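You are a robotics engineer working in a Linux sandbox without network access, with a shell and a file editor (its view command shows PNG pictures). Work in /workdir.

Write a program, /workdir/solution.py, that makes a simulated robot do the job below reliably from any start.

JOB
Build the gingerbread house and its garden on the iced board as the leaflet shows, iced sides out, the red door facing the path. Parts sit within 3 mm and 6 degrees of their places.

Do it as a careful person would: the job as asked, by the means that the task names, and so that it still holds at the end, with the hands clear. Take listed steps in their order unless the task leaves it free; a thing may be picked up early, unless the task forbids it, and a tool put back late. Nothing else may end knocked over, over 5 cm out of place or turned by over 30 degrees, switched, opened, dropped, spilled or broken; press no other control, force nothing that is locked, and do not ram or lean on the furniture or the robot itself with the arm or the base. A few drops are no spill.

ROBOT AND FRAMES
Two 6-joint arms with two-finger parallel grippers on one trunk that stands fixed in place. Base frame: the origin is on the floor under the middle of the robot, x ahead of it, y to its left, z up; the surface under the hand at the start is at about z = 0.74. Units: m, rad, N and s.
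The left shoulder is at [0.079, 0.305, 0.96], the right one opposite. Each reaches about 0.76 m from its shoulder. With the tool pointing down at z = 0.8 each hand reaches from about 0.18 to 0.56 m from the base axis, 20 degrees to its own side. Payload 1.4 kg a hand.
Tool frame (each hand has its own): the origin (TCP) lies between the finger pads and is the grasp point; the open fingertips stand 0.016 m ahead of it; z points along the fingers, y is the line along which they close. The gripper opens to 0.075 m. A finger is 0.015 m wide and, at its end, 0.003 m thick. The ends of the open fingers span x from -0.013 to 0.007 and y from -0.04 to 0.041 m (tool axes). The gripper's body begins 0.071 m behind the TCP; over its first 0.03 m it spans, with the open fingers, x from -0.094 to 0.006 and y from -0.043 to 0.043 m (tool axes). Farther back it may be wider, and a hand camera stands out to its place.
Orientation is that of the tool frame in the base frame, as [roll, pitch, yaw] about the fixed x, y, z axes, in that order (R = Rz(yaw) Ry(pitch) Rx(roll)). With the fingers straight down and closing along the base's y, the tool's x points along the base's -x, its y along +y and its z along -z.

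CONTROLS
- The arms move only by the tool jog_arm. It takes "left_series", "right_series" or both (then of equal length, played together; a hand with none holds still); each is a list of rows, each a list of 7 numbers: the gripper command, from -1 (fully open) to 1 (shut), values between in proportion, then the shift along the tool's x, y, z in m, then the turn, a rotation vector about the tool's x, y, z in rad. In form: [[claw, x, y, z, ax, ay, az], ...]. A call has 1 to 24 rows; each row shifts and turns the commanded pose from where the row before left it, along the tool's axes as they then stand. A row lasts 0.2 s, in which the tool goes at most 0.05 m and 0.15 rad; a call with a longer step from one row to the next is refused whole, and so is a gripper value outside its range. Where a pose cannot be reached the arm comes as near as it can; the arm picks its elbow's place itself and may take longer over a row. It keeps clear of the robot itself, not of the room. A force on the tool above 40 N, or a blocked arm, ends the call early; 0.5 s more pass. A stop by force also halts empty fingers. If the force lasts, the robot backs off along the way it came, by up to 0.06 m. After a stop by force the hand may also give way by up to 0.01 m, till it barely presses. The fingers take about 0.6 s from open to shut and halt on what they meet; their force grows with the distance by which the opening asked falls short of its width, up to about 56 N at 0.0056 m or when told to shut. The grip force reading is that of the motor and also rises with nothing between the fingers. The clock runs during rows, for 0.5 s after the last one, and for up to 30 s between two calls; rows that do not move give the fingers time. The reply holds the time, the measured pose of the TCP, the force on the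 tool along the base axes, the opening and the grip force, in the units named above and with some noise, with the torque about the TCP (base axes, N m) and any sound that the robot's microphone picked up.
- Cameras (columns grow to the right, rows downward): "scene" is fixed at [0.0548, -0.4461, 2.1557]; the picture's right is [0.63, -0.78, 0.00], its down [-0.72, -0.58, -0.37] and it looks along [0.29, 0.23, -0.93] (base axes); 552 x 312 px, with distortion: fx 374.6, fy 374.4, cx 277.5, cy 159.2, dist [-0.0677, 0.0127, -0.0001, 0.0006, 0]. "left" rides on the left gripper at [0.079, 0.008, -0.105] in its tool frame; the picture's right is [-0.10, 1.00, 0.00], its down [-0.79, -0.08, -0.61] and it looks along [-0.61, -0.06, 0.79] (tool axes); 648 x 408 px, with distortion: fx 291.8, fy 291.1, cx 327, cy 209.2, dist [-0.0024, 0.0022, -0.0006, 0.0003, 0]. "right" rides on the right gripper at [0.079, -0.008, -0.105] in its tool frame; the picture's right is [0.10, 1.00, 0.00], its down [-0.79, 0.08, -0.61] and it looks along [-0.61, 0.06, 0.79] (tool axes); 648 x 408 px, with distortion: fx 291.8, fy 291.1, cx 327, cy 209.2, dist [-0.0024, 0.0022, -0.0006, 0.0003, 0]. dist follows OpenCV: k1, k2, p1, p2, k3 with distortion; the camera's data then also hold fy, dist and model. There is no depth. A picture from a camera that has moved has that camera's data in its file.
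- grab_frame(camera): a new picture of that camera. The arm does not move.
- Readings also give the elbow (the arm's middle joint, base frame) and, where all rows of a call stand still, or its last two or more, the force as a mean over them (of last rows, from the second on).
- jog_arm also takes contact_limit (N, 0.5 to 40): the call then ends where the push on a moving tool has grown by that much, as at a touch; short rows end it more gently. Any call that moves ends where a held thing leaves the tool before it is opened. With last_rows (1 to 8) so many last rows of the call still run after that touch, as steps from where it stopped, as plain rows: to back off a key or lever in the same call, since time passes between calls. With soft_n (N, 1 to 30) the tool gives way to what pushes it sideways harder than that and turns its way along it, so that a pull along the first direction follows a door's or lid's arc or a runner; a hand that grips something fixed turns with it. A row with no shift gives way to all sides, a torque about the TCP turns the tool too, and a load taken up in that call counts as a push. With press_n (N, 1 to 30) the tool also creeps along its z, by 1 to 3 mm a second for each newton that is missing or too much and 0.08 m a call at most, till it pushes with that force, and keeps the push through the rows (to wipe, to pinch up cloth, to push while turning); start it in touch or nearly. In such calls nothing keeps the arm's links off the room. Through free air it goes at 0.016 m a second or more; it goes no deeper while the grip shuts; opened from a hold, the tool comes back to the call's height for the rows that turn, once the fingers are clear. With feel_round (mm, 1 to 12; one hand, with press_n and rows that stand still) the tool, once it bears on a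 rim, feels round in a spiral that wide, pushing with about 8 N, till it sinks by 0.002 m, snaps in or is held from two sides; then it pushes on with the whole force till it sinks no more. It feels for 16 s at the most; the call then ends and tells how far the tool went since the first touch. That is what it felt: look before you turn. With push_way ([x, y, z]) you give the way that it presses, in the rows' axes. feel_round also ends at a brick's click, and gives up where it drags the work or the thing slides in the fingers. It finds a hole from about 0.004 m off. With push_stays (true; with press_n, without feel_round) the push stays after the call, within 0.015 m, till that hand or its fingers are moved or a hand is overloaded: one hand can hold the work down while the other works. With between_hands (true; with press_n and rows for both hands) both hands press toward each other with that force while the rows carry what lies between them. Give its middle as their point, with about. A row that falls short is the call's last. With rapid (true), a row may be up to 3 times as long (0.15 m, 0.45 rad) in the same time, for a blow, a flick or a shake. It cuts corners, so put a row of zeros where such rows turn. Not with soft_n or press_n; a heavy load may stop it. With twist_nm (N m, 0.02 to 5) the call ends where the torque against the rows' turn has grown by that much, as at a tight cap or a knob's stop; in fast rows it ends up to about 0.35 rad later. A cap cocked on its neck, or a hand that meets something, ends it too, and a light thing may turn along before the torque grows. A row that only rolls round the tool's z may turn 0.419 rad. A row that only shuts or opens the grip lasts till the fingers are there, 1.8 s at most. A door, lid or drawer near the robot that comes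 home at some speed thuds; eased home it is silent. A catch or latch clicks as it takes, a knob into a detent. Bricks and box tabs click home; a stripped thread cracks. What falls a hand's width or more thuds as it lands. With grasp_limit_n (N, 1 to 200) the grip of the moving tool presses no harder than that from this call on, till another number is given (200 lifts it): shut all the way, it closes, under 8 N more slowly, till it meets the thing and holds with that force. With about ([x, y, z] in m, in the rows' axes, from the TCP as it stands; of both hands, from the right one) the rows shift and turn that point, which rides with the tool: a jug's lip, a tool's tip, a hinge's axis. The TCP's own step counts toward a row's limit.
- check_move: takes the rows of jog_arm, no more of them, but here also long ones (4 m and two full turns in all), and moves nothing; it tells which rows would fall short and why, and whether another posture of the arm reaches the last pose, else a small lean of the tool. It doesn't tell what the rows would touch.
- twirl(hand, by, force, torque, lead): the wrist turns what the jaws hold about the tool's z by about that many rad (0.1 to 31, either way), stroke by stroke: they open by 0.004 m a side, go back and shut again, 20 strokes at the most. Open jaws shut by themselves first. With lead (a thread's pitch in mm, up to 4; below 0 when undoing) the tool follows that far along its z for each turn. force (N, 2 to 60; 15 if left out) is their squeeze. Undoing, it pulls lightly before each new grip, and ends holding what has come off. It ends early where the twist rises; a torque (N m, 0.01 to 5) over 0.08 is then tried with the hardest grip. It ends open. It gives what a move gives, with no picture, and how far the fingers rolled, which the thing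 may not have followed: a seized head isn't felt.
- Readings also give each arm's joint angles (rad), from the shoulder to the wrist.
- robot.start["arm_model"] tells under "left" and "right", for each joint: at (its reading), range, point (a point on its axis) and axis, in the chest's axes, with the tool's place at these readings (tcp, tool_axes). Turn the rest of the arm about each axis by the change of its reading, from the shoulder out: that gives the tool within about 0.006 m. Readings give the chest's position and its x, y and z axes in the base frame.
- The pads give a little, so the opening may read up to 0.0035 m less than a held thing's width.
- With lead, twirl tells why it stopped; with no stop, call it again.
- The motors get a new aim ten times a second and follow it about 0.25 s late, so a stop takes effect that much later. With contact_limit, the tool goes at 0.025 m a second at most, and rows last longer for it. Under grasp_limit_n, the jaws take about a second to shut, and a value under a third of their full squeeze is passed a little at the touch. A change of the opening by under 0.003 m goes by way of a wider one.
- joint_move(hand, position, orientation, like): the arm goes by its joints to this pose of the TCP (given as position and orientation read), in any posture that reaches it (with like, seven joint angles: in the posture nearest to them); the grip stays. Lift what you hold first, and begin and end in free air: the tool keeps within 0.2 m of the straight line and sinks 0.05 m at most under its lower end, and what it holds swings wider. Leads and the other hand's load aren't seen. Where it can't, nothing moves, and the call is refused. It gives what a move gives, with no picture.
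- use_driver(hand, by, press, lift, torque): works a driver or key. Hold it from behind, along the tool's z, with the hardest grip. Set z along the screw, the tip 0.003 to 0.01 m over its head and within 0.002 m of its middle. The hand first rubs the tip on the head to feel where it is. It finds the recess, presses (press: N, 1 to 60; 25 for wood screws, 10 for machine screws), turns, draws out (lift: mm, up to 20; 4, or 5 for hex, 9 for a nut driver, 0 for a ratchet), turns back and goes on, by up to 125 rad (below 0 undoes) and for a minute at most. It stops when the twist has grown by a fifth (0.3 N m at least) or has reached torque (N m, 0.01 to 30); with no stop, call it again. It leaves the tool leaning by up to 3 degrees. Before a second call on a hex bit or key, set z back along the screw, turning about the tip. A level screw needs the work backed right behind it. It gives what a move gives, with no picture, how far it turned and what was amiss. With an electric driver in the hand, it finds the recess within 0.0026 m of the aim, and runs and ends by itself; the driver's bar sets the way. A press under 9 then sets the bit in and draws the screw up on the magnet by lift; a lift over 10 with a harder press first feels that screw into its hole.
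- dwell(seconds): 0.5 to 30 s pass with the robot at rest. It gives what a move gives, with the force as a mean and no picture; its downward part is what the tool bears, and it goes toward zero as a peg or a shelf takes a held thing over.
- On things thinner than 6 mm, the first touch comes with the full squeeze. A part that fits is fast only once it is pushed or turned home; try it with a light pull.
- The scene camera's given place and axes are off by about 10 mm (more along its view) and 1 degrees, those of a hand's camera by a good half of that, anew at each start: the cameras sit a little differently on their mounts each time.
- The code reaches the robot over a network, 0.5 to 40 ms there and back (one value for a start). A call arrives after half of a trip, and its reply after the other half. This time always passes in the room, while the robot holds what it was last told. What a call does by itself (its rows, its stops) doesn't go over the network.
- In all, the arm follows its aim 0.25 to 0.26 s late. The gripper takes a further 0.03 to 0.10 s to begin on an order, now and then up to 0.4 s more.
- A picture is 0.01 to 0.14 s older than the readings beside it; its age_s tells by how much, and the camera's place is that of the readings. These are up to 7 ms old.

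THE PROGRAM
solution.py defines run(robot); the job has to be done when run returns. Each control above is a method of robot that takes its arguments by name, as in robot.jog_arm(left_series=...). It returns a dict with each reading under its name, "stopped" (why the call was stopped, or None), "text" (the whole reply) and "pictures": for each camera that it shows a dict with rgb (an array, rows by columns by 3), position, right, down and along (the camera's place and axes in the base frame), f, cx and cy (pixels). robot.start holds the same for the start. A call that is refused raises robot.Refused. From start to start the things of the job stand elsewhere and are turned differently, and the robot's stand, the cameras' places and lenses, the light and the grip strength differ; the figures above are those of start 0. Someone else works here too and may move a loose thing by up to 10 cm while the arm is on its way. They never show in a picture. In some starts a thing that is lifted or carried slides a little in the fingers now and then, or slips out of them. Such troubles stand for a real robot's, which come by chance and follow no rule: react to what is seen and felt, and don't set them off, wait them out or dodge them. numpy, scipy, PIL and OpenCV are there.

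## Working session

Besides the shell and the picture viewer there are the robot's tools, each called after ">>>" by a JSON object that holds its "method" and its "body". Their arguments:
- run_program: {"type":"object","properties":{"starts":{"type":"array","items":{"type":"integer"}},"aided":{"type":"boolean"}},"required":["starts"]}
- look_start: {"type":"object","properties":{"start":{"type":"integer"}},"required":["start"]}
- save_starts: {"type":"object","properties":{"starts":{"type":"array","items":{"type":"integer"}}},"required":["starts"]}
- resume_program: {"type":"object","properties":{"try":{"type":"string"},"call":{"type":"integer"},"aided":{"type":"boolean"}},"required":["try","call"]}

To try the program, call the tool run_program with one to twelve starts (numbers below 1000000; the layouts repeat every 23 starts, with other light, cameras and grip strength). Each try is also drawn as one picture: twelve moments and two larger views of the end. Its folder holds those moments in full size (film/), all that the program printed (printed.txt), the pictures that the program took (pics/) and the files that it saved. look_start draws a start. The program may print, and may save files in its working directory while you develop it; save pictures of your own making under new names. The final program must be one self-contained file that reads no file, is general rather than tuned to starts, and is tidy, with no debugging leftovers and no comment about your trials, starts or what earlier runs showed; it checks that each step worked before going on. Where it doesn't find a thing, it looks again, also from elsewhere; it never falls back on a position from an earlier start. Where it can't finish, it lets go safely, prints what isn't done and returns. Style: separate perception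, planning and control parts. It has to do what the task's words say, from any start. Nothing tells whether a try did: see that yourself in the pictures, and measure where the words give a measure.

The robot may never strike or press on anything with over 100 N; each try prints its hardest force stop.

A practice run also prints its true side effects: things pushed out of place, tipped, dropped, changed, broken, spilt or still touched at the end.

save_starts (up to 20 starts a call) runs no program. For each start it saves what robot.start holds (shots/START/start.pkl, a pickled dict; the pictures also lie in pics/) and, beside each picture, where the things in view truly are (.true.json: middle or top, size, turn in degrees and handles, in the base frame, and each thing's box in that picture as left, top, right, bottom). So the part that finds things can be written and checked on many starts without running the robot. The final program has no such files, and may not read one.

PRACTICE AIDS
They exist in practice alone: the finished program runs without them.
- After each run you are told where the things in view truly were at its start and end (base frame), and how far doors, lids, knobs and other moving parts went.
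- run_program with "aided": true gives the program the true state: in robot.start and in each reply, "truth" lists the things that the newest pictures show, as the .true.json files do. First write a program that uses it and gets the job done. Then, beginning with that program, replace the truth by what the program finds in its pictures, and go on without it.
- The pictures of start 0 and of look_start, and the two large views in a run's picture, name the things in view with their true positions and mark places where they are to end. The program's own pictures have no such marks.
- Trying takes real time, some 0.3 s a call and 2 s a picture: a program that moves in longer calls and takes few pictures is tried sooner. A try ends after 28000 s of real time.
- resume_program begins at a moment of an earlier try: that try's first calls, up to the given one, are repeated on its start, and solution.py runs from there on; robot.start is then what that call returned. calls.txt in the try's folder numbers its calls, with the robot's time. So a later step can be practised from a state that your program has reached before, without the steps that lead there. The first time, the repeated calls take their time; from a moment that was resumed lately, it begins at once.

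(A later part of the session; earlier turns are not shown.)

```bash
cd /workdir; cat src/62_paths.py src/70_motion.py src/50_arm.py
```

```text
class Stuck(Exception):
    """A step did not work out."""


REST = np.array([-0.25, -0.3, 1.5, 1.45, np.pi / 2, -0.25])
HAND_SPOTS = np.array([(0, 0, 0.03, 1), (0.09, 0, -0.11, 1), (-0.09, 0, -0.08, 1)])


def detours(arm, joints):
    """Postures near the given one, from which the hand has more room."""
    tool = arm.frames(joints)[-1]
    inward = (arm.foot - tool)[:3, 3] * (1, 1, 0)
    up, back, inward = np.array([0, 0, 1.0]), -tool[:3, 2], inward / norm(inward)
    steps = [0.04 * up, 0.04 * back, 0.09 * up, 0.09 * back, 0.06 * up + 0.03 * inward,
             0.13 * up + 0.07 * inward, 0.06 * up + 0.1 * inward, 0.07 * (up + back), 0.15 * up]
    postures = arm.solve(shifts(np.array(steps)) @ tool)
    return list(postures[margin(postures) > -0.05])


def look_out(world, arm, tool, support):
    """A posture over a tool pose, high enough to miss these things even if they were moved."""
    top = max(apply(body.pose, body.shape.corners)[:, 2].max() for body in world.on(support))
    layer = Boxes(shift(0.5, 0, top - 0.2)[None], np.array([(0.6, 1.0, 0.2)]))
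    joints = arm.solve(tool)
    postures = np.array([joints] + detours(arm, joints))
    moved = np.linalg.norm(arm.frames(postures)[-1][:, :3, 3] - tool[:3, 3], axis=1)
    merit = (np.minimum(arm.boxes(postures).gap(layer), 0.012) - 0.05 * moved
             + np.minimum(arm.boxes(postures).gap(world.obstacles()), 0.015)
             + 0.1 * np.minimum(margin(postures), 0.05))
    return postures[merit.argmax()]


def joint_line(a, b, step):
    return np.linspace(a, b, int(np.abs(b - a).max() / step) + 2)


def find_path(world, arm, goal):
    """Postures to pass on the way to the goal, with as little time near things as can be; or None."""
    obstacles, ends = world.around(arm), np.array([arm.joints, goal])
    end_gaps, end_points = arm.boxes(ends).gap(obstacles), arm.frames(ends)[-1][:, :3, 3]
    leaving, arriving = ([tuple(posture) for posture in [end] + detours(arm, end)] for end in ends)
    halfways = [REST, (ends[0] + REST) / 2, (goal + REST) / 2] + [np.r_[end[0], REST[1:5], goal[5]] for end in ends]

    @functools.lru_cache(maxsize=None)
    def risk(a, b):
        line = joint_line(np.array(a), np.array(b), 0.035)
        gaps, tools = arm.boxes(line).gap(obstacles), arm.frames(line)[-1]
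        travelled = np.linalg.norm(tools[:, None, :3, 3] - end_points, axis=2)
        if np.any(gaps < np.minimum((end_gaps - 0.3 * np.abs(end_gaps) + 0.05 * travelled).min(axis=1), 0.008)):
            return np.inf
        steps = np.linalg.norm(np.diff(tools[:, :3] @ HAND_SPOTS.T, axis=0), axis=1).max(axis=1)
        danger = np.exp(-np.maximum(gaps, 0) / 0.008) - np.exp(-5)
        return 60 * steps @ (danger[1:] + danger[:-1])

    trails = []
    for first, last, halfway in itertools.product(leaving, arriving, [None] + halfways):
        trail = [first, last] if halfway is None else [first, tuple(halfway), last]
        length = np.abs(np.diff([leaving[0]] + trail + [arriving[0]], axis=0)).max(axis=1)
        trails.append((risk(leaving[0], first) + risk(last, arriving[0]) + np.sum(length + 0.1 * (length > 0)), trail))
    least, best = np.inf, None
    for cost, trail in sorted(trails):
        if cost + 0.2 >= least:
            break
        for a, b in zip(trail, trail[1:]):
            cost += risk(a, b) if cost < least else 0
        if cost < least:
            least, best = cost, [np.array(posture) for posture in trail + [arriving[0]]]
    return best


def looking_at(arm, point, distances, off_centre):
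    """Tool poses from which the hand's camera sees a point past the fingers."""
    draws = np.random.default_rng(0).uniform(-1, 1, (6, 4000))
    azimuth, height, below, aside, roll = (np.array([0, 39, 11, 0, 0])[:, None] + draws[:5] * np.array(
        [180, 31, 0.5 * off_centre, off_centre, 60])[:, None]) * DEG
    distance = np.interp(draws[5], (-1, 1), distances)
    level = frame(rotation=[[0, 0, 1], [1, 0, 0], [0, 1, 0]])
    cameras = (shifts(point) @ turns(2, azimuth) @ turns(1, height) @ level
               @ shifts(np.outer(distance, (0, 0, -1))) @ turns(2, roll) @ turns(0, -below) @ turns(1, aside))
    return cameras @ inverse(arm.camera.local)


def overviews(world, arm, spot, distance, count=3):
    """Easy postures, high over the table, from which the hand sees a spot from different sides."""
    tools = looking_at(arm, spot, (distance, distance + 0.09), 8)
    postures = arm.solve(tools)
    eyes = (tools @ arm.camera.local)[:, :3, 3]
    rank = (0.3 * np.abs(postures - REST).sum(axis=1) - np.minimum(margin(postures), 0.4)
            + 3 * np.linalg.norm(eyes - spot, axis=1))
    rank[(tools[:, 2, 3] < 0.92) | (margin(postures) < 0.05)] = np.inf
    able = np.flatnonzero(np.isfinite(rank))
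    if len(able):
        rank[able[arm.boxes(postures[able]).gap(world.obstacles()) < 0.02]] = np.inf
    chosen = []
    while len(chosen) < count and np.isfinite(rank).any():
        chosen.append(rank.argmin())
        rank[np.linalg.norm(eyes - eyes[chosen[-1]], axis=1) < 0.12] = np.inf
    return list(postures[chosen])


def sharpness(world, arm, piece, reference):
    """What the arm's picture would tell of the piece's pose relative to the reference bodies."""
    edges = Edges(arm.sight.but(bodies=world.bodies()), [piece] + reference, 2)
    spreads = [np.linalg.inv(4 * edges.information(bodies, piece.pose) + np.diag(np.repeat(sigma, 3) ** -2.0))
               for bodies, sigma in (([piece], (0.01, 0.1)), (reference, (0.002, 0.005)))]
    return np.linalg.inv(spreads[0] + spreads[1] * bool(reference))


def viewpoint(world, arm, piece, reference, spots, keep_out, known, avoid):
    """Postures from which the arm sees where the given spots of a piece are, best first."""
    point = apply(piece.pose, spots.mean(axis=0))
    postures = np.r_[arm.joints[None], arm.solve(looking_at(arm, point, (0.16, 0.36), 22))]
    postures = postures[margin(postures) > 0.1]
    gaps = np.minimum(arm.boxes(postures).gap(world.obstacles()), arm.boxes(postures).gap(keep_out) - 0.01)
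    postures = postures[gaps > 0.02]
    eyes = (arm.frames(postures)[-1] @ arm.camera.local)[:, :3, 3]
    effort = 0.1 * np.abs(postures - arm.joints).max(axis=1) + 0.1 / margin(postures)
    effort[np.all(postures == arm.joints, axis=1)] = 0
    for eye in avoid:
        effort += 5 * (np.linalg.norm(eyes - eye, axis=1) < 0.07)
    levers = np.vstack([np.c_[np.eye(3), np.cross(np.eye(3), spot).T] for spot in spots])

    def blur(information):
        return np.sqrt(np.trace(levers @ np.linalg.inv(information) @ levers.T) / len(spots))

    rank, choices = effort + 4 * np.linalg.norm(eyes - point, axis=1), []
    for _ in range(min(36, len(postures))):
        index = rank.argmin()
        with arm.supposed(postures[index]):
            remaining = blur(known + sharpness(world, arm, piece, reference))
        if remaining < 0.85 * blur(known):
            choices.append((remaining * (1 + 0.4 * effort[index]), index))
        rank += 1.2 * np.exp(-np.sum((eyes - eyes[index]) ** 2, axis=1) / 0.05 ** 2)
    return [postures[index] for _, index in sorted(choices)]


def opening_to_leave(world, arm):
    """The opening at which the fingers are drawn back with the most room to all sides."""
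    obstacles = world.around(arm)
    openings = np.minimum(arm.width + np.array([LEEWAY, 0.01, 0.014, 0.018, 0.024, 0.03]), FULL_OPENING)
    tools = arm.tool.pose @ shifts(np.outer(np.linspace(0, STAND_OFF, 6), (0, 0, -1)))
    gaps = [finger_boxes(tools, opening).gap(obstacles, 0.012) for opening in openings]
    return openings[np.argmax(np.min(gaps, axis=1) + 0.3 * np.mean(gaps, axis=1))]


# ============================================================================
# Control: moving soft arms with friction in their joints
# ============================================================================

FRICTION = np.array([0.005, 0.014, 0.009, 0.0095, 0.008, 0.007])  # lag of each joint, rad
HOLDING = 1.6  # the least squeeze, in N, at which the fingers count as holding something
FIRM = 4.4     # and the squeeze that is enough to carry a piece


def in_rows(start, goals):
    """Poses that lead through the goals in steps short enough for a row."""
    poses = [start]
    for goal in goals:
        step = offset(poses[-1], goal)
        poses += list(between(poses[-1], goal, int(max(norm(step[:3]) / 0.045, norm(step[3:]) / 0.14)) + 1))
    return poses[1:]


class Drive:
    """Moves one arm. Joints lag their command by their friction, which it makes up for."""

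    def __init__(self, robot, world, arm):
        self.robot, self.world, self.arm = robot, world, arm
        self.command = arm.read_pose(arm.joints)
        self.grip = float(1 - 2 * min(arm.opening / FULL_OPENING, 1))
        self.droop = np.zeros(6)

    def send(self, postures, grip=None):
        """Command the postures, one a row, and then a row in which only the grip may change."""
        grip = self.grip if grip is None else grip
        poses = in_rows(self.command, self.arm.read_pose(postures))
        poses.append(poses[-1])
        while poses:
            poses = self.play(poses[:24], grip) + poses[24:]

    def play(self, poses, grip):
        """One call; returns the poses that remain if a merely light hold has ended it early."""
        rows = [[self.grip] + offset(a, b).tolist() for a, b in zip([self.command] + poses, poses)]
        rows[-1][0] = self.grip = grip
        reply = self.robot.jog_arm(**{self.arm.name + "_series": rows})
        for arm in self.world.arms:
            arm.take_reading(reply)
        self.command = self.arm.read_pose(self.arm.joints) if reply["stopped"] else poses[-1]
        if any(arm.held and arm.squeeze < HOLDING for arm in self.world.arms):
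            raise Stuck("a piece has slipped out of the fingers")
        if not reply["stopped"]:
            return []
        if "held thing" not in reply["stopped"]:
            raise Stuck("the %s arm was stopped: %s" % (self.arm.name, reply["stopped"]))
        nearest = np.argmin([norm(offset(self.command, pose) * np.repeat((1, 0.2), 3)) for pose in poses])
        return in_rows(self.command, poses[nearest:])

    def regain(self):
        """A stop takes the command back to where the arm is, if the arm was pushed aside."""
        if np.abs(self.lag()).max() > 0.05:
            self.command = self.arm.read_pose(self.arm.joints)

    def lag(self):
        return self.arm.read_joints(self.command) - self.arm.joints - self.droop

    def learn(self, change):
        """After a free move, what lag is not friction is droop; a stretched arm lags for other reasons."""
        moved = (np.abs(change) > 0.012) & (self.arm.joints[2] > 0.7)
        self.droop += 0.25 * moved * np.clip(self.lag() - FRICTION * np.sign(change), -0.012, 0.012)

    def leg(self, a, b, obstacles):
        """Postures for the rows from a to b: slow near things, and towards both ends."""
        line = joint_line(a, b, 0.02)
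        done = np.abs(line - a).max(axis=1)
        pace = np.minimum(np.interp(self.arm.boxes(line).gap(obstacles), (0.005, 0.035), (0.025, 0.09)),
                          0.025 + 0.7 * np.minimum(done, done[-1] - done))
        rows = np.r_[0, np.cumsum(2 * np.diff(done) / (pace[1:] + pace[:-1]))]
        shares = np.interp(np.linspace(0, rows[-1], int(rows[-1]) + 2)[1:], rows, np.linspace(0, 1, len(line)))
        return a + np.outer(shares, b - a) + self.droop + FRICTION * np.clip((b - a) / 0.003, -1, 1)

    def travel(self, path):
        """Go through postures in the free air."""
        obstacles = self.world.around(self.arm)
        legs = [(a, b) for a, b in zip([self.arm.joints] + path, path) if np.abs(b - a).max() > 0.002]
        if legs:
            self.send(np.concatenate([self.leg(a, b, obstacles) for a, b in legs]))
            self.learn(legs[-1][1] - legs[-1][0])

    def glide(self, *goals, pace=0.012, free=True):
        """Move the true tool straight through poses nearby, by the pace in each row."""
        arm, poses, ways = self.arm, [self.arm.tool.pose], []
        for goal in goals:
            step = offset(poses[-1], goal)
            count = int(max(norm(step[:3]), 0.2 * norm(step[3:])) / pace) + 1
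            poses += list(between(poses[-1], goal, count))
            ways += [count] * count
        changes = arm.solve(np.array(poses))
        ways = np.clip(np.diff(changes, axis=0) * np.array(ways)[:, None] / 0.0015, -1, 1)
        backlash = arm.flaws.values[12:] * np.abs(ways) * (np.sign(ways) - arm.slack_side)
        line = arm.joints + self.droop + changes[1:] - changes[0] + backlash + FRICTION * ways
        before = arm.joints
        self.send(np.r_[[arm.joints + self.droop + 0.8 * FRICTION * ways[0]], line])
        if free and len(goals) == 1:
            self.learn(arm.joints - before)

    def settle(self, goal, spots, tolerance, tries=4):
        """Glide until spots on the tool are where the goal puts them; returns by how much they miss."""
        for _ in range(tries):
            if misfit(self.arm.tool.pose, goal, spots) < tolerance:
                break
            self.glide(goal)
        return misfit(self.arm.tool.pose, goal, spots)

    def jaws(self, width):
        """The jaws shake the joints loose, so the arm is first relieved of what it still lags."""
        self.send([self.arm.joints + 0.5 * self.droop], float(np.clip(1 - 2 * width / FULL_OPENING, -1, 1)))

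    def prepare(self, width):
        """The jaws step by whole millimetres from where they stand, so they start from shut."""
        self.jaws(0.0)
        self.jaws(width)

    def pinch(self, width):
        """Biscuits shatter under the full squeeze: ask for just a little less than the width."""
        first = int(round(width / MM - 0.6))
        for aim in range(first, first - 4, -1) if first >= 10 else [first // 2 * 2]:
            self.jaws((aim + 0.4) * MM)
            if self.arm.squeeze > FIRM:
                return True
        return self.arm.squeeze > HOLDING


# ============================================================================
# The arms: kinematics, and where they truly are for what they read
# ============================================================================

SIDES = {"left": 1, "right": -1}
JOINT_LOW = np.array([-2.58, -1.535, 0.035, -1.535, 0.035, -2.059])
JOINT_HIGH = np.array([3.019, 2.059, 3.054, 1.535, 3.106, 2.059])
UPPER_ARM, FOREARM, FOREARM_BEND = 0.264, np.hypot(0.245, 0.06), np.arctan2(0.06, 0.245)
FULL_OPENING = 0.075
PALM, FINGERS = palm_shape(), [finger_shape(1), finger_shape(-1)]
LINKS = [hidden_box((-35, -40, -35), (35, 40, 299)), hidden_box((-35, -35, 5), (275, 35, 95)),
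         hidden_box((-31, -35, -40), (105, 35, 80))]
WAKE = wake_shape()


def link_frames(joints, side):
    """Frames of upper arm, forearm, wrist and tool, from the arm's foot."""
    q = np.moveaxis(np.asarray(joints, float), -1, 0)
    upper = turns(2, -side * q[0]) @ shift(x=0.02) @ turns(1, q[1])
    fore = upper @ shift(z=UPPER_ARM) @ turns(1, q[2] - np.pi / 2)
    wrist = fore @ shift(0.245, 0, 0.06) @ turns(1, q[3])
    tool = (wrist @ shift(x=0.074) @ turns(2, side * (q[4] - np.pi / 2)) @ turns(0, -side * q[5])
            @ (shift(0.1663, 0, -0.044) @ turn(y=np.pi / 2)))
    return upper, fore, wrist, tool


def joint_angles(tools, side):
    """Inverse of link_frames; beyond reach the elbow comes out straight."""
    x, z = tools[..., :3, 0], tools[..., :3, 2]
    wrist = tools[..., :3, 3] - 0.1663 * z - 0.044 * x
    swing = np.arctan2(wrist[..., 1], wrist[..., 0])
    cos, sin = np.cos(swing), np.sin(swing)
    x, z = ((cos * v[..., 0] + sin * v[..., 1], cos * v[..., 1] - sin * v[..., 0], v[..., 2])
            for v in (x, z))
    pitch, yaw = np.arctan2(-z[2], z[0]), np.arcsin(np.clip(z[1], -1, 1))
    cos, sin = np.cos(pitch), np.sin(pitch)
    out = np.hypot(wrist[..., 0], wrist[..., 1]) - 0.02 - 0.074 * cos
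    up = wrist[..., 2] + 0.074 * sin
    bend = np.arccos(np.clip((out ** 2 + up ** 2 - UPPER_ARM ** 2 - FOREARM ** 2)
                             / (2 * UPPER_ARM * FOREARM), -1, 1))
    shoulder = np.arctan2(out, up) - np.arctan2(FOREARM * np.sin(bend),
                                                UPPER_ARM + FOREARM * np.cos(bend))
    elbow = bend + FOREARM_BEND
    roll = np.arctan2(x[1] * np.cos(yaw) - (cos * x[0] - sin * x[2]) * np.sin(yaw),
                      -sin * x[0] - cos * x[2])
    return np.stack([-side * swing, shoulder, elbow, pitch - shoulder - elbow + np.pi / 2,
                     np.pi / 2 + side * yaw, -side * roll], axis=-1)


def margin(joints):
    """How far the joints are from their limits and from singular postures, in rad."""
    limits = np.minimum(joints - JOINT_LOW, JOINT_HIGH - joints).min(axis=-1)
    straight = 0.7 * (joints[..., 2] - FOREARM_BEND - 0.25)
    return np.minimum(np.minimum(limits, straight), 1.3 - np.abs(joints[..., 4] - np.pi / 2))


def finger_frames(opening):
    return [shifts(np.multiply.outer(0.5 * opening, (0, side, 0))) for side in (1, -1)]


def finger_boxes(tools, opening):
    return Boxes.join([finger.boxes.at(tools @ local) for finger, local in zip(FINGERS, finger_frames(opening))])


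def hand_boxes(tools, opening):
    return Boxes.join([PALM.boxes.at(tools), finger_boxes(tools, opening)])


def read_tool(reading, name):
    rotation = Rotation.from_euler("xyz", reading[name + "_orientation"]).as_matrix()
    return frame(reading[name + "_position"], rotation)


def read_camera(picture):
    axes = np.array([picture["right"], picture["down"], picture["along"]], float).T
    return frame(picture["position"], orthonormal(axes))


class Flaws:
    """An arm's errors: the place of its foot, its joints' zeros and their backlash."""

    SIGMA = np.r_[[0.006] * 3, [0.02] * 3, 0.01, 0.025, 0.03, 0.04, 0.04, 0.04, [0.002] * 6]

    def __init__(self):
        self.values = np.r_[np.zeros(12), 0.002, np.zeros(5)]

    def move(self, step):
        self.values = self.values + step


class Arm:
    """One arm's readings, and the estimate of its true tool and camera."""

    BACKLASH = 0.003

    def __init__(self, name, start, belief):
        self.name, self.side, self.belief = name, SIDES[name], belief
        self.foot = shift(0.06, 0.3 * self.side, 0.96)
        read = read_tool(start, name)
        self.mount = inverse(read) @ read_camera(start["pictures"][name])
        self.joints = self.read_joints(read)
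        self.slack_side = np.zeros(6)
        self.flaws = Flaws()
        self.tool = Body(name + " hand", PALM, local=read)
        self.camera = Body(name + " camera", parent=self.tool, local=self.mount)
        self.fingers = [Body(name + " finger", shape, self.tool) for shape in FINGERS]
        self.links = [Body(name + " link", shape) for shape in LINKS]
        self.sight = View(start["pictures"][name], self.camera, [])
        self.held = None
        belief.doubt(self.flaws, Flaws.SIGMA)
        belief.doubt(self.camera, (0.003, 0.003, 0.005, 0.007, 0.007, 0.007))
        belief.doubt(self.tool, np.zeros(6))
        self.follow(read, memory=0.0)
        self.take_reading(start)

    def read_joints(self, read):
        return joint_angles(inverse(self.foot) @ read, self.side)

    def read_pose(self, joints):
        return self.foot @ link_frames(joints, self.side)[-1]

    def frames(self, joints, flaws=None):
        """True frames of the links at these joint readings."""
        flaws = self.flaws.values if flaws is None else flaws
        foot = self.foot @ nudge(flaws[:6])
        true = joints + flaws[6:12] - flaws[12:] * self.slack_side
        return [foot @ link for link in link_frames(true, self.side)]

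    def solve(self, tools):
        """Joint readings at which the tool is truly at these poses."""
        flaws = self.flaws.values
        true = joint_angles(inverse(self.foot @ nudge(flaws[:6])) @ tools, self.side)
        beyond = true[..., 2:3] <= FOREARM_BEND
        return np.where(beyond, true, true - flaws[6:12] + flaws[12:] * self.slack_side)

    def sensitivity(self):
        """The modelled tool pose, and how it changes with each flaw."""
        pose = self.frames(self.joints)[-1]
        others = [self.frames(self.joints, self.flaws.values + 1e-5 * e)[-1] for e in np.eye(18)]
        return pose, np.array([offset(pose, other) for other in others]).T / 1e-5

    def follow(self, read, memory=None):
        """Carry the estimate of the true tool over to a new reading."""
        joints = self.read_joints(read)
        change = joints - self.joints
        if memory is None:
            if np.abs(change).max() < 1e-5:
                return
            memory = np.exp(-np.abs(change).max() / 0.3)
        old_pose, old = self.sensitivity()
        self.joints = joints
        self.slack_side = np.clip(self.slack_side + change / self.BACKLASH, -1, 1)
        pose, new = self.sensitivity()
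        self.tool.local = pose @ nudge(memory * offset(old_pose, self.tool.local))
        by_joint = new[:, 6:12] * np.minimum(0.5 * np.abs(change), 0.0012)
        noise = by_joint @ by_joint.T + np.diag(
            (1 - memory ** 2) * np.repeat((0.001, 0.003), 3) ** 2 + np.repeat((1e-4, 4e-4), 3) ** 2)
        self.belief.predict(self.tool, [self.flaws, self.tool],
                            np.c_[new - memory * old, memory * np.eye(6)], noise)

    def take_reading(self, reading):
        self.follow(read_tool(reading, self.name))
        self.opening = reading[self.name + "_grip_width"]
        self.squeeze = reading[self.name + "_finger_force"]
        for finger, local in zip(self.fingers, finger_frames(self.opening)):
            finger.local = local

    def take_picture(self, picture):
        self.follow(read_camera(picture) @ inverse(self.mount))

    def bodies(self):
        for link, pose in zip(self.links, self.frames(self.joints)):
            link.local = pose
        return [self.tool] + self.fingers + self.links

    @contextlib.contextmanager
    def supposed(self, joints):
        """For a while, the arm counts as standing at these joint readings."""
        before = self.joints, self.tool.local
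        self.joints, self.tool.local = joints, self.frames(joints)[-1]
        try:
            yield
        finally:
            self.joints, self.tool.local = before

    def link_boxes(self, joints):
        return Boxes.join([link.boxes.at(pose) for link, pose in zip(LINKS, self.frames(joints))])

    def boxes(self, joints=None, opening=None, load=True):
        """The room that the arm and its load take at these joint readings."""
        joints = self.joints if joints is None else joints
        tools = self.frames(joints)[-1]
        parts = [self.link_boxes(joints), hand_boxes(tools, self.opening if opening is None else opening)]
        if load and self.held:
            parts.append(self.held.shape.boxes.at(tools @ self.held.local))
        return Boxes.join(parts)
```

```bash
cd /workdir; cat src/80_task.py
```

```text
# ============================================================================
# The task
# ============================================================================

PADS = np.array([(0, 0, 0.012), (0.007, 0, -0.02), (-0.03, 0, -0.02)])
NUDGED = np.array([0.002, 0.002, 0, 0, 0, 0.01])
SHIFTED = 0.008  # a thing that is found this far off calls for a new plan
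SETBACK = 2.5    # and so does a step that turns out this much costlier
PROBES = [0.0004 * np.sqrt(max(k - 2, 0)) * np.array([np.cos(2.4 * k), np.sin(2.4 * k)]) for k in range(18)]


class Seating:
    """How a held piece stands to the pose in which it is to be let go; in the axes of the support."""

    def __init__(self, arm, place, pose):
        self.arm, self.piece, self.place, self.pose = arm, arm.held, place, pose
        self.planned = pose @ inverse(arm.held.local)
        self.cameras = [arm]

    def tool(self, height, aside=0.0):
        """The tool pose for this height along the way in; a round piece keeps the roll it has."""
        roll = offset(self.pose, self.planned @ self.piece.local)[3] if self.piece.name == "stick" else 0.0
        return (self.place.support.pose @ shifts(self.place.way * height + aside)
                @ self.pose @ turn(x=roll) @ inverse(self.piece.local))

    def misses(self):
        joints = JOINTS[self.piece.name]
        return apply(inverse(self.place.support.pose) @ self.piece.pose, joints) - apply(self.pose, joints)

    def height(self):
        return (self.misses() @ self.place.way).mean()

    def sideways(self):
        return self.misses().mean(axis=0) - self.place.way * self.height()


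class Builder:
    def __init__(self, robot):
        self.start = robot.start
        self.world = World(robot.start)
        self.eyes = Eyes(robot, self.world)
        self.planner = Planner(self.world)
        self.drives = {arm: Drive(robot, self.world, arm) for arm in self.world.arms}
        self.poor_posts = []
        self.adjustments = collections.Counter()

    # Getting about

    def go(self, arm, posture):
        """Take the arm to a posture; the other one makes way if it must."""
        world, other = self.world, self.world.other(arm)
        in_the_way = arm.boxes(posture).gap(other.boxes(), 0.07) < 0.07 and not other.held
        path = None if in_the_way else find_path(world, arm, posture)
        if path is None:
            aside = find_path(world, other, REST)
            if aside is not None:
                self.drives[other].travel(aside)
            path = find_path(world, arm, posture)
        if path is None:
            raise Stuck("no free way for the %s arm" % arm.name)
        self.drives[arm].travel(path)

    def tour(self, spot, distance, arms=None):
        """Yield one view of a spot after another, each from somewhere else."""
        world = self.world
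        for arm in arms or sorted(world.arms, key=lambda arm: -arm.side * spot[1]):
            for posture in overviews(world, arm, spot, distance) if arm.held is None else ():
                with contextlib.suppress(Stuck):
                    self.go(arm, posture)
                    if arm.opening < 0.06:
                        self.drives[arm].jaws(FULL_OPENING)
                    yield self.eyes.view(arm)

    # Finding things

    def survey(self):
        """Find the board, the racks and the leaflet, and learn how the arms err."""
        world, eyes = self.world, self.eyes
        overhead = View(self.start["pictures"]["scene"], world.overhead, [])
        for body in [world.board] + world.racks + [world.leaflet]:
            eyes.find(overhead, body)
        for arm in world.arms:
            eyes.calibrate(arm, arm.sight)
        for arm in world.arms[::-1]:
            self.locate(world.board, [arm])
            for rack in world.racks:
                if rack in world.unknown or rack.pose[1, 3] * arm.side > 0:
                    self.locate(rack)
            self.go(arm, REST)
        if world.leaflet in world.unknown:
            eyes.find(eyes.view(), world.leaflet)

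    def locate(self, body, arms=None):
        """Measure the board or a rack with a hand's camera; if it is not there, search for it."""
        world, eyes, members = self.world, self.eyes, self.world.on(body)
        if body not in world.unknown:
            for view in itertools.islice(self.tour(body.middle, 0.3, arms), 2):
                if eyes.match([view], members, members, ROUGH, 0.6, 80) or eyes.find(view, body):
                    return
        for arm in world.arms:
            self.go(arm, REST)
        spots = [(0.5, y, TABLE_Z) for y in (0, 0.33, -0.33)]
        if eyes.find(eyes.view(), body):
            spots.insert(0, body.middle)
        for spot in spots:
            for view in itertools.islice(self.tour(np.array(spot), 0.33), 2):
                if eyes.find(view, body):
                    return
        raise Stuck("the %s is nowhere to be seen" % body.name)

    def search(self, piece):
        """Find a piece that has fallen or been moved."""
        world, eyes = self.world, self.eyes
        below = np.r_[piece.middle[:2], TABLE_Z]
        for spot in [below] + [np.array((0.45, y, TABLE_Z)) for y in (0, 0.33, -0.33)]:
            for view in itertools.islice(self.tour(spot, 0.28), 3):
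                standing_ = [body for body in world.things() if body is not world.leaflet]
                eyes.match([view], standing_, standing_, NORMAL)
                if eyes.find_stray([view], piece):
                    return
        raise Stuck("the %s is nowhere to be seen" % piece.name)

    def sees(self, arm, piece, stages, share=0.5):
        """Measure a piece that is to be taken, along with what it stands on."""
        world, support = self.world, piece.parent
        members = world.on(support) if support else [piece]
        if support in world.racks:
            world.belief.loosen(support, NUDGED)
        return self.eyes.match([self.eyes.view(arm)], members, members, stages, share)

    def watch(self, arm, others, tools):
        """Post the free hand where it sees the arm's piece at the last of these tool poses."""
        world, piece, watcher = self.world, arm.held, self.world.other(arm)
        keep_out = Boxes.join([arm.boxes()] + [arm.boxes(arm.solve(tool)) for tool in tools])
        with arm.supposed(arm.solve(tools[-1])):
            postures = viewpoint(world, watcher, piece, others, JOINTS[piece.name], keep_out,
                                 0.1 * sharpness(world, arm, piece, others), self.poor_posts)
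        for posture in postures[:8]:
            path = find_path(world, watcher, posture)
            if path is not None:
                self.drives[watcher].travel(path)
                if watcher.opening < 0.06:
                    self.drives[watcher].jaws(FULL_OPENING)
                return [arm, watcher]
        return [arm]

    def track(self, piece, cameras, others, stages):
        return self.eyes.track([self.eyes.view(arm) for arm in cameras], piece, others, stages)

    def confirm(self, piece, cameras, others):
        """Make sure how a piece sits in the fingers after it was carried."""
        if not self.track(piece, cameras, others, NORMAL):
            self.poor_posts.append(cameras[-1].camera.pose[:3, 3])
            raise Stuck("the %s cannot be made out in the fingers" % piece.name)

    # Taking and passing

    def close_in(self, arm, piece, grasp, look):
        """From the stand-off, bring the open fingers round a piece and grip it."""
        drive = self.drives[arm]
        if not look(NORMAL):
            raise Stuck("the %s hand does not see the %s" % (arm.name, piece.name))
        drive.settle(piece.pose @ grasp.poses @ shift(z=-STAND_OFF), PADS, 0.002, 2)
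        drive.glide(piece.pose @ grasp.poses @ shift(z=-0.003))
        if look(FINE) and drive.settle(piece.pose @ grasp.poses, PADS, 0.0012, 5) < 0.004:
            if drive.pinch(grasp.widths):
                return self.hold(arm, piece, grasp)
            drive.jaws(grasp.openings)
            self.world.jostle(piece, IN_HAND, arm.tool.pose)
        drive.glide(arm.tool.pose @ shift(z=-STAND_OFF), pace=0.008)
        raise Stuck("the %s hand missed the %s" % (arm.name, piece.name))

    def hold(self, arm, piece, grasp):
        """The fingers have centred the piece between them."""
        aside = offset(grasp.poses, inverse(piece.pose) @ arm.tool.pose) * (1, 0, 1, 0, 1, 0)
        piece.parent, piece.local = arm.tool, inverse(grasp.poses @ nudge(aside))
        arm.held, arm.width = piece, float(grasp.widths)
        self.world.jostle(piece, IN_HAND, arm.tool.pose)

    def let_go(self, arm):
        drive, arm.held = self.drives[arm], None
        drive.jaws(opening_to_leave(self.world, arm))
        drive.glide(arm.tool.pose @ shift(z=-STAND_OFF), pace=0.008, free=False)

    def grip(self, arm, piece, grasp):
        """Grip a piece where it stands; returns False if it is found to have moved."""
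        world, drive, support = self.world, self.drives[arm], piece.parent
        planned = piece.pose @ grasp.poses
        self.go(arm, look_out(world, arm, planned @ shift(z=-STAND_OFF), support or piece))
        drive.prepare(grasp.openings)
        if not self.sees(arm, piece, NORMAL, 0.58) and support in world.racks:
            self.locate(support)
            drive.prepare(grasp.openings)
        if misfit(planned, piece.pose @ grasp.poses, PADS) > SHIFTED:
            return False
        self.go(arm, arm.solve(piece.pose @ grasp.poses @ shift(z=-STAND_OFF)))
        self.close_in(arm, piece, grasp, lambda stages: self.sees(arm, piece, stages))
        return True

    def take(self, arm, piece, grasp):
        drive, way_out = self.drives[arm], self.planner.way_out(piece)
        if self.grip(arm, piece, grasp):
            lifted = shifts(way_out) @ arm.tool.pose
            drive.glide(lifted, pace=0.006, free=False)
            drive.settle(lifted, PADS, 0.006, 2)

    def hand_over(self, giver, grasp):
        piece, taker = giver.held, self.world.other(giver)
        fingers = taker.fingers + giver.fingers
        postures = self.planner.meeting(giver, grasp)
        if not postures:
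            raise Stuck("the hands cannot meet")
        self.go(giver, postures[0])
        planned = present_grasp(giver)
        self.confirm(piece, self.watch(giver, giver.fingers, [giver.tool.pose])[-1:], fingers)

        def still_fits():
            return (self.planner.passing_cost(giver, present_grasp(giver), grasp)
                    < self.planner.passing_cost(giver, planned, grasp) + SETBACK)

        def look(stages):
            return (self.track(piece, [taker, giver], fingers, stages) or stages is FINE) and still_fits()

        if not still_fits():
            return
        self.drives[taker].prepare(grasp.openings)
        self.go(taker, taker.solve(piece.pose @ grasp.poses @ shift(z=-STAND_OFF - 0.01)))
        self.close_in(taker, piece, grasp, look)
        self.let_go(giver)

    # Putting in place

    def post_watch(self, seating, *heights):
        tools = [seating.tool(0) @ shift(z=-STAND_OFF)] + [seating.tool(height) for height in heights]
        seating.cameras = self.watch(seating.arm, self.world.on(seating.place.support), tools)

    def measure(self, seating):
        self.track(seating.piece, seating.cameras, self.world.on(seating.place.support), FINE)
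        self.note("seen", seating.misses())

    def insert(self, arm, place):
        """Put the held piece in its place, unless it turns out to sit too badly in the fingers."""
        world, drive = self.world, self.drives[arm]
        costs, poses = self.planner.leaves(arm, place, present_grasp(arm), GRACE)
        seating = Seating(arm, place, poses[0])

        def still_fits():
            return self.planner.leaves(arm, place, present_grasp(arm), GRACE)[0][0] <= costs[0] + SETBACK

        hovers = np.array([seating.tool(place.depth + gap) for gap in (0.04, 0.03, 0.02, 0.012)])
        if misfit(arm.tool.pose, hovers[-1], PADS) > 0.03:
            hovers = arm.solve(hovers)
            self.go(arm, hovers[np.argmax(np.minimum(margin(hovers), 0.05)
                                          + np.minimum(arm.boxes(hovers).gap(world.obstacles()), 0.005))])
        self.post_watch(seating, 0, place.mouth)
        self.confirm(arm.held, seating.cameras, world.on(place.support))
        if not still_fits():
            return
        drive.glide(seating.tool(seating.height()), seating.tool(place.mouth + HOVER + 0.002), pace=0.006)
        self.measure(seating)
        if self.lower(seating, still_fits):
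            self.centre(seating)
            return self.release(seating)
        self.back_out(seating, place.depth + 2 * HOVER - seating.height())
        if still_fits():
            self.poor_posts.append(seating.cameras[-1].camera.pose[:3, 3])
            raise Stuck("the %s does not go in" % place.name)

    def lower(self, seating, still_fits):
        """Try the piece lightly, again and again, until it sinks in; tell whether it did."""
        place, drive = seating.place, self.drives[seating.arm]
        aside, blocks = np.zeros(3), 0
        while blocks < len(PROBES) and still_fits():
            level, probe = seating.height(), PROBES[blocks] @ [np.cross((0, 1, 0), place.way), (0, 1, 0)]
            aim = max(min(level, place.mouth + 0.004) - 0.011, 0.0 if place.drop else -0.003)
            drive.glide(seating.tool(level, aside + probe), seating.tool(aim, aside + probe), pace=0.004, free=False)
            self.note("peck", seating.misses())
            if seating.height() < 0.003 or seating.height() > aim + 0.0045 and blocks % 2:
                self.measure(seating)
            if seating.height() < 0.0016 + 0.0001 * blocks + 0.2 * place.drop:
                return True
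            if seating.height() > aim + 0.0045:
                blocks += 1
                aside = np.clip(aside - 0.5 * (seating.sideways() - probe), -0.002, 0.002)
                self.back_out(seating, HOVER)
            else:
                aside = 0 * aside
        return False

    def back_out(self, seating, by):
        way = seating.place.support.pose[:3, :3] @ seating.place.way
        self.drives[seating.arm].glide(shifts(0.004 * way) @ seating.arm.tool.pose,
                                       seating.tool(seating.height() + by), pace=0.007)

    def centre(self, seating):
        """Shift a piece that has room to all sides to the middle of its place."""
        for _ in range(4 if seating.place.loose else 0):
            if norm(seating.sideways()) < 0.001:
                break
            self.drives[seating.arm].glide(seating.tool(0), pace=0.003, free=False)
            self.measure(seating)

    def release(self, seating):
        world, piece, place = self.world, seating.piece, seating.place
        sunk = -place.way * (place.drop + seating.height()) * bool(place.drop)
        piece.attach(place.support)
        piece.local = shifts(sunk) @ piece.local
        world.jostle(piece, 2 * SEATED)
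        place.piece = piece
        self.let_go(seating.arm)
        if place.support is world.board:
            shares = self.eyes.review([self.eyes.view(arm) for arm in seating.cameras])
            self.note("placed", place.miss(piece)[None])
            if piece not in shares or min(shares.values()) < 0.4 or any(map(self.is_crooked, world.places)):
                self.inspect()

    def adjust(self, place):
        """Set a piece true that is down in its place, without lifting it."""
        world, piece = self.world, place.piece
        self.adjustments[place] += 1
        arm, grasps = min(((arm, self.planner.takes(arm, piece, np.zeros(3), GRACE)) for arm in world.arms),
                          key=lambda choice: choice[1].costs.min())
        if grasps.costs.min() < 12 and self.grip(arm, piece, grasps[grasps.costs.argmin()]):
            poses, held = place.poses(), inverse(place.support.pose) @ piece.pose
            seating = Seating(arm, place, poses[np.abs(poses - held).sum(axis=(1, 2)).argmin()])
            try:
                self.post_watch(seating, 0)
                self.measure(seating)
                self.drives[arm].glide(seating.tool(0), pace=0.003, free=False)
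                self.measure(seating)
                self.centre(seating)
            finally:
                self.release(seating)

    def note(self, word, misses):
        pass

    # Checking

    def is_crooked(self, place):
        return (place.piece is not None and self.adjustments[place] < 3
                and not place.holds(place.piece, 0.0024 if place.loose else 0.003))

    def inspect(self):
        """Look the work over from both sides, and free each place whose piece is not in it."""
        world, best = self.world, {}
        for arm in world.arms:
            for view in itertools.islice(self.tour(world.board.middle + (0, 0, 0.04), 0.24, [arm]), 1):
                for piece, share in self.eyes.review([view]).items():
                    best[piece] = max(best.get(piece, 0), share)
            self.go(arm, REST)
        for piece, share in best.items():
            if share < 0.35:
                world.lose(piece)
            else:
                world.claim(piece)

    # The order of things

    def plan(self, place):
        """The cheapest route for a piece to this place, from where things are now."""
        world, planner = self.world, self.planner
        for arm in world.arms:
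            if arm.held:
                return planner.route(arm.held, place, [(arm, present_grasp(arm))])
        placed = [other.piece for other in world.places]
        free = [piece for piece in world.pieces if piece.name == place.kind and piece not in placed]
        free = [piece for piece in free if piece.parent not in world.racks] or free
        return min((planner.route(piece, place, [(arm, planner.takes(arm, piece, planner.way_out(piece)))
                                                 for arm in world.arms])
                    for piece in free), key=lambda route: route.cost)

    def advance(self, place):
        """Do the next thing that brings a piece nearer to this place."""
        route = self.route = self.plan(place)
        if not np.isfinite(route.cost):
            raise Stuck("no way to bring the %s to its place" % place.name)
        arm, grasp = route.holds[0]
        try:
            if arm.held is None:
                self.take(arm, route.piece, grasp)
            elif len(route.holds) > 1:
                grasp = route.holds[1][1]
                self.hand_over(arm, grasp)
            else:
                self.insert(arm, place)
        except Stuck:
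            self.planner.shun(route.piece, grasp)
            raise

    def recover(self):
        """After a mishap, settle which hand holds what."""
        world = self.world
        for arm in world.arms:
            self.drives[arm].regain()
            piece, other = arm.held, world.other(arm)
            if piece and arm.squeeze < HOLDING:
                arm.held = None
                if other.held is piece:
                    piece.attach(other.tool)
                else:
                    world.lose(piece)
        for arm in world.arms:
            if arm.held and arm.held.parent is not arm.tool:
                self.let_go(arm)

    def held(self):
        return next((arm.held for arm in self.world.arms if arm.held), None)

    def next_place(self):
        """The first place, in the leaflet's order, that there is work to do for."""
        held = self.held()
        return next((place for place in self.world.places if (
            place.piece is None and place.kind == held.name if held else
            place.piece is None or self.is_crooked(place))), None)

    def step(self, place):
        """Do the next thing for a place; with none left, look whether all is well."""
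        world = self.world
        missing = [body for body in [world.board] + world.racks + world.pieces if body in world.unknown]
        if missing:
            (self.search if missing[0] in world.pieces else self.locate)(missing[0])
        elif place is None:
            self.inspect()
            return self.next_place() is None
        elif place.piece is None:
            self.advance(place)
        else:
            self.adjust(place)
        return False

    def build(self):
        mishaps = collections.Counter()
        with contextlib.suppress(Stuck):
            self.survey()
        for _ in range(150):
            place = self.next_place()
            try:
                if self.step(place):
                    return
            except Stuck as mishap:
                print("Trying again: %s." % mishap)
                mishaps[place] += 1
                with contextlib.suppress(Stuck):
                    self.recover()
                if mishaps[place] > 7:
                    return

    def tidy_up(self):
        """Put back what is still in a hand, and take both hands clear."""
        for _ in range(8):
            with contextlib.suppress(Stuck):
                self.recover()
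                if self.held():
                    self.advance(self.world.homes[self.held()])
        for arm in self.world.arms:
            with contextlib.suppress(Stuck):
                self.go(arm, REST)

    def undone(self):
        return [place.name for place in self.world.places if place.piece is None or not place.holds(place.piece)]


def run(robot):
    builder = Builder(robot)
    builder.build()
    builder.tidy_up()
    undone = builder.undone()
    print("Not done: %s." % ", ".join(undone) if undone else "The house and its garden are built.")
```

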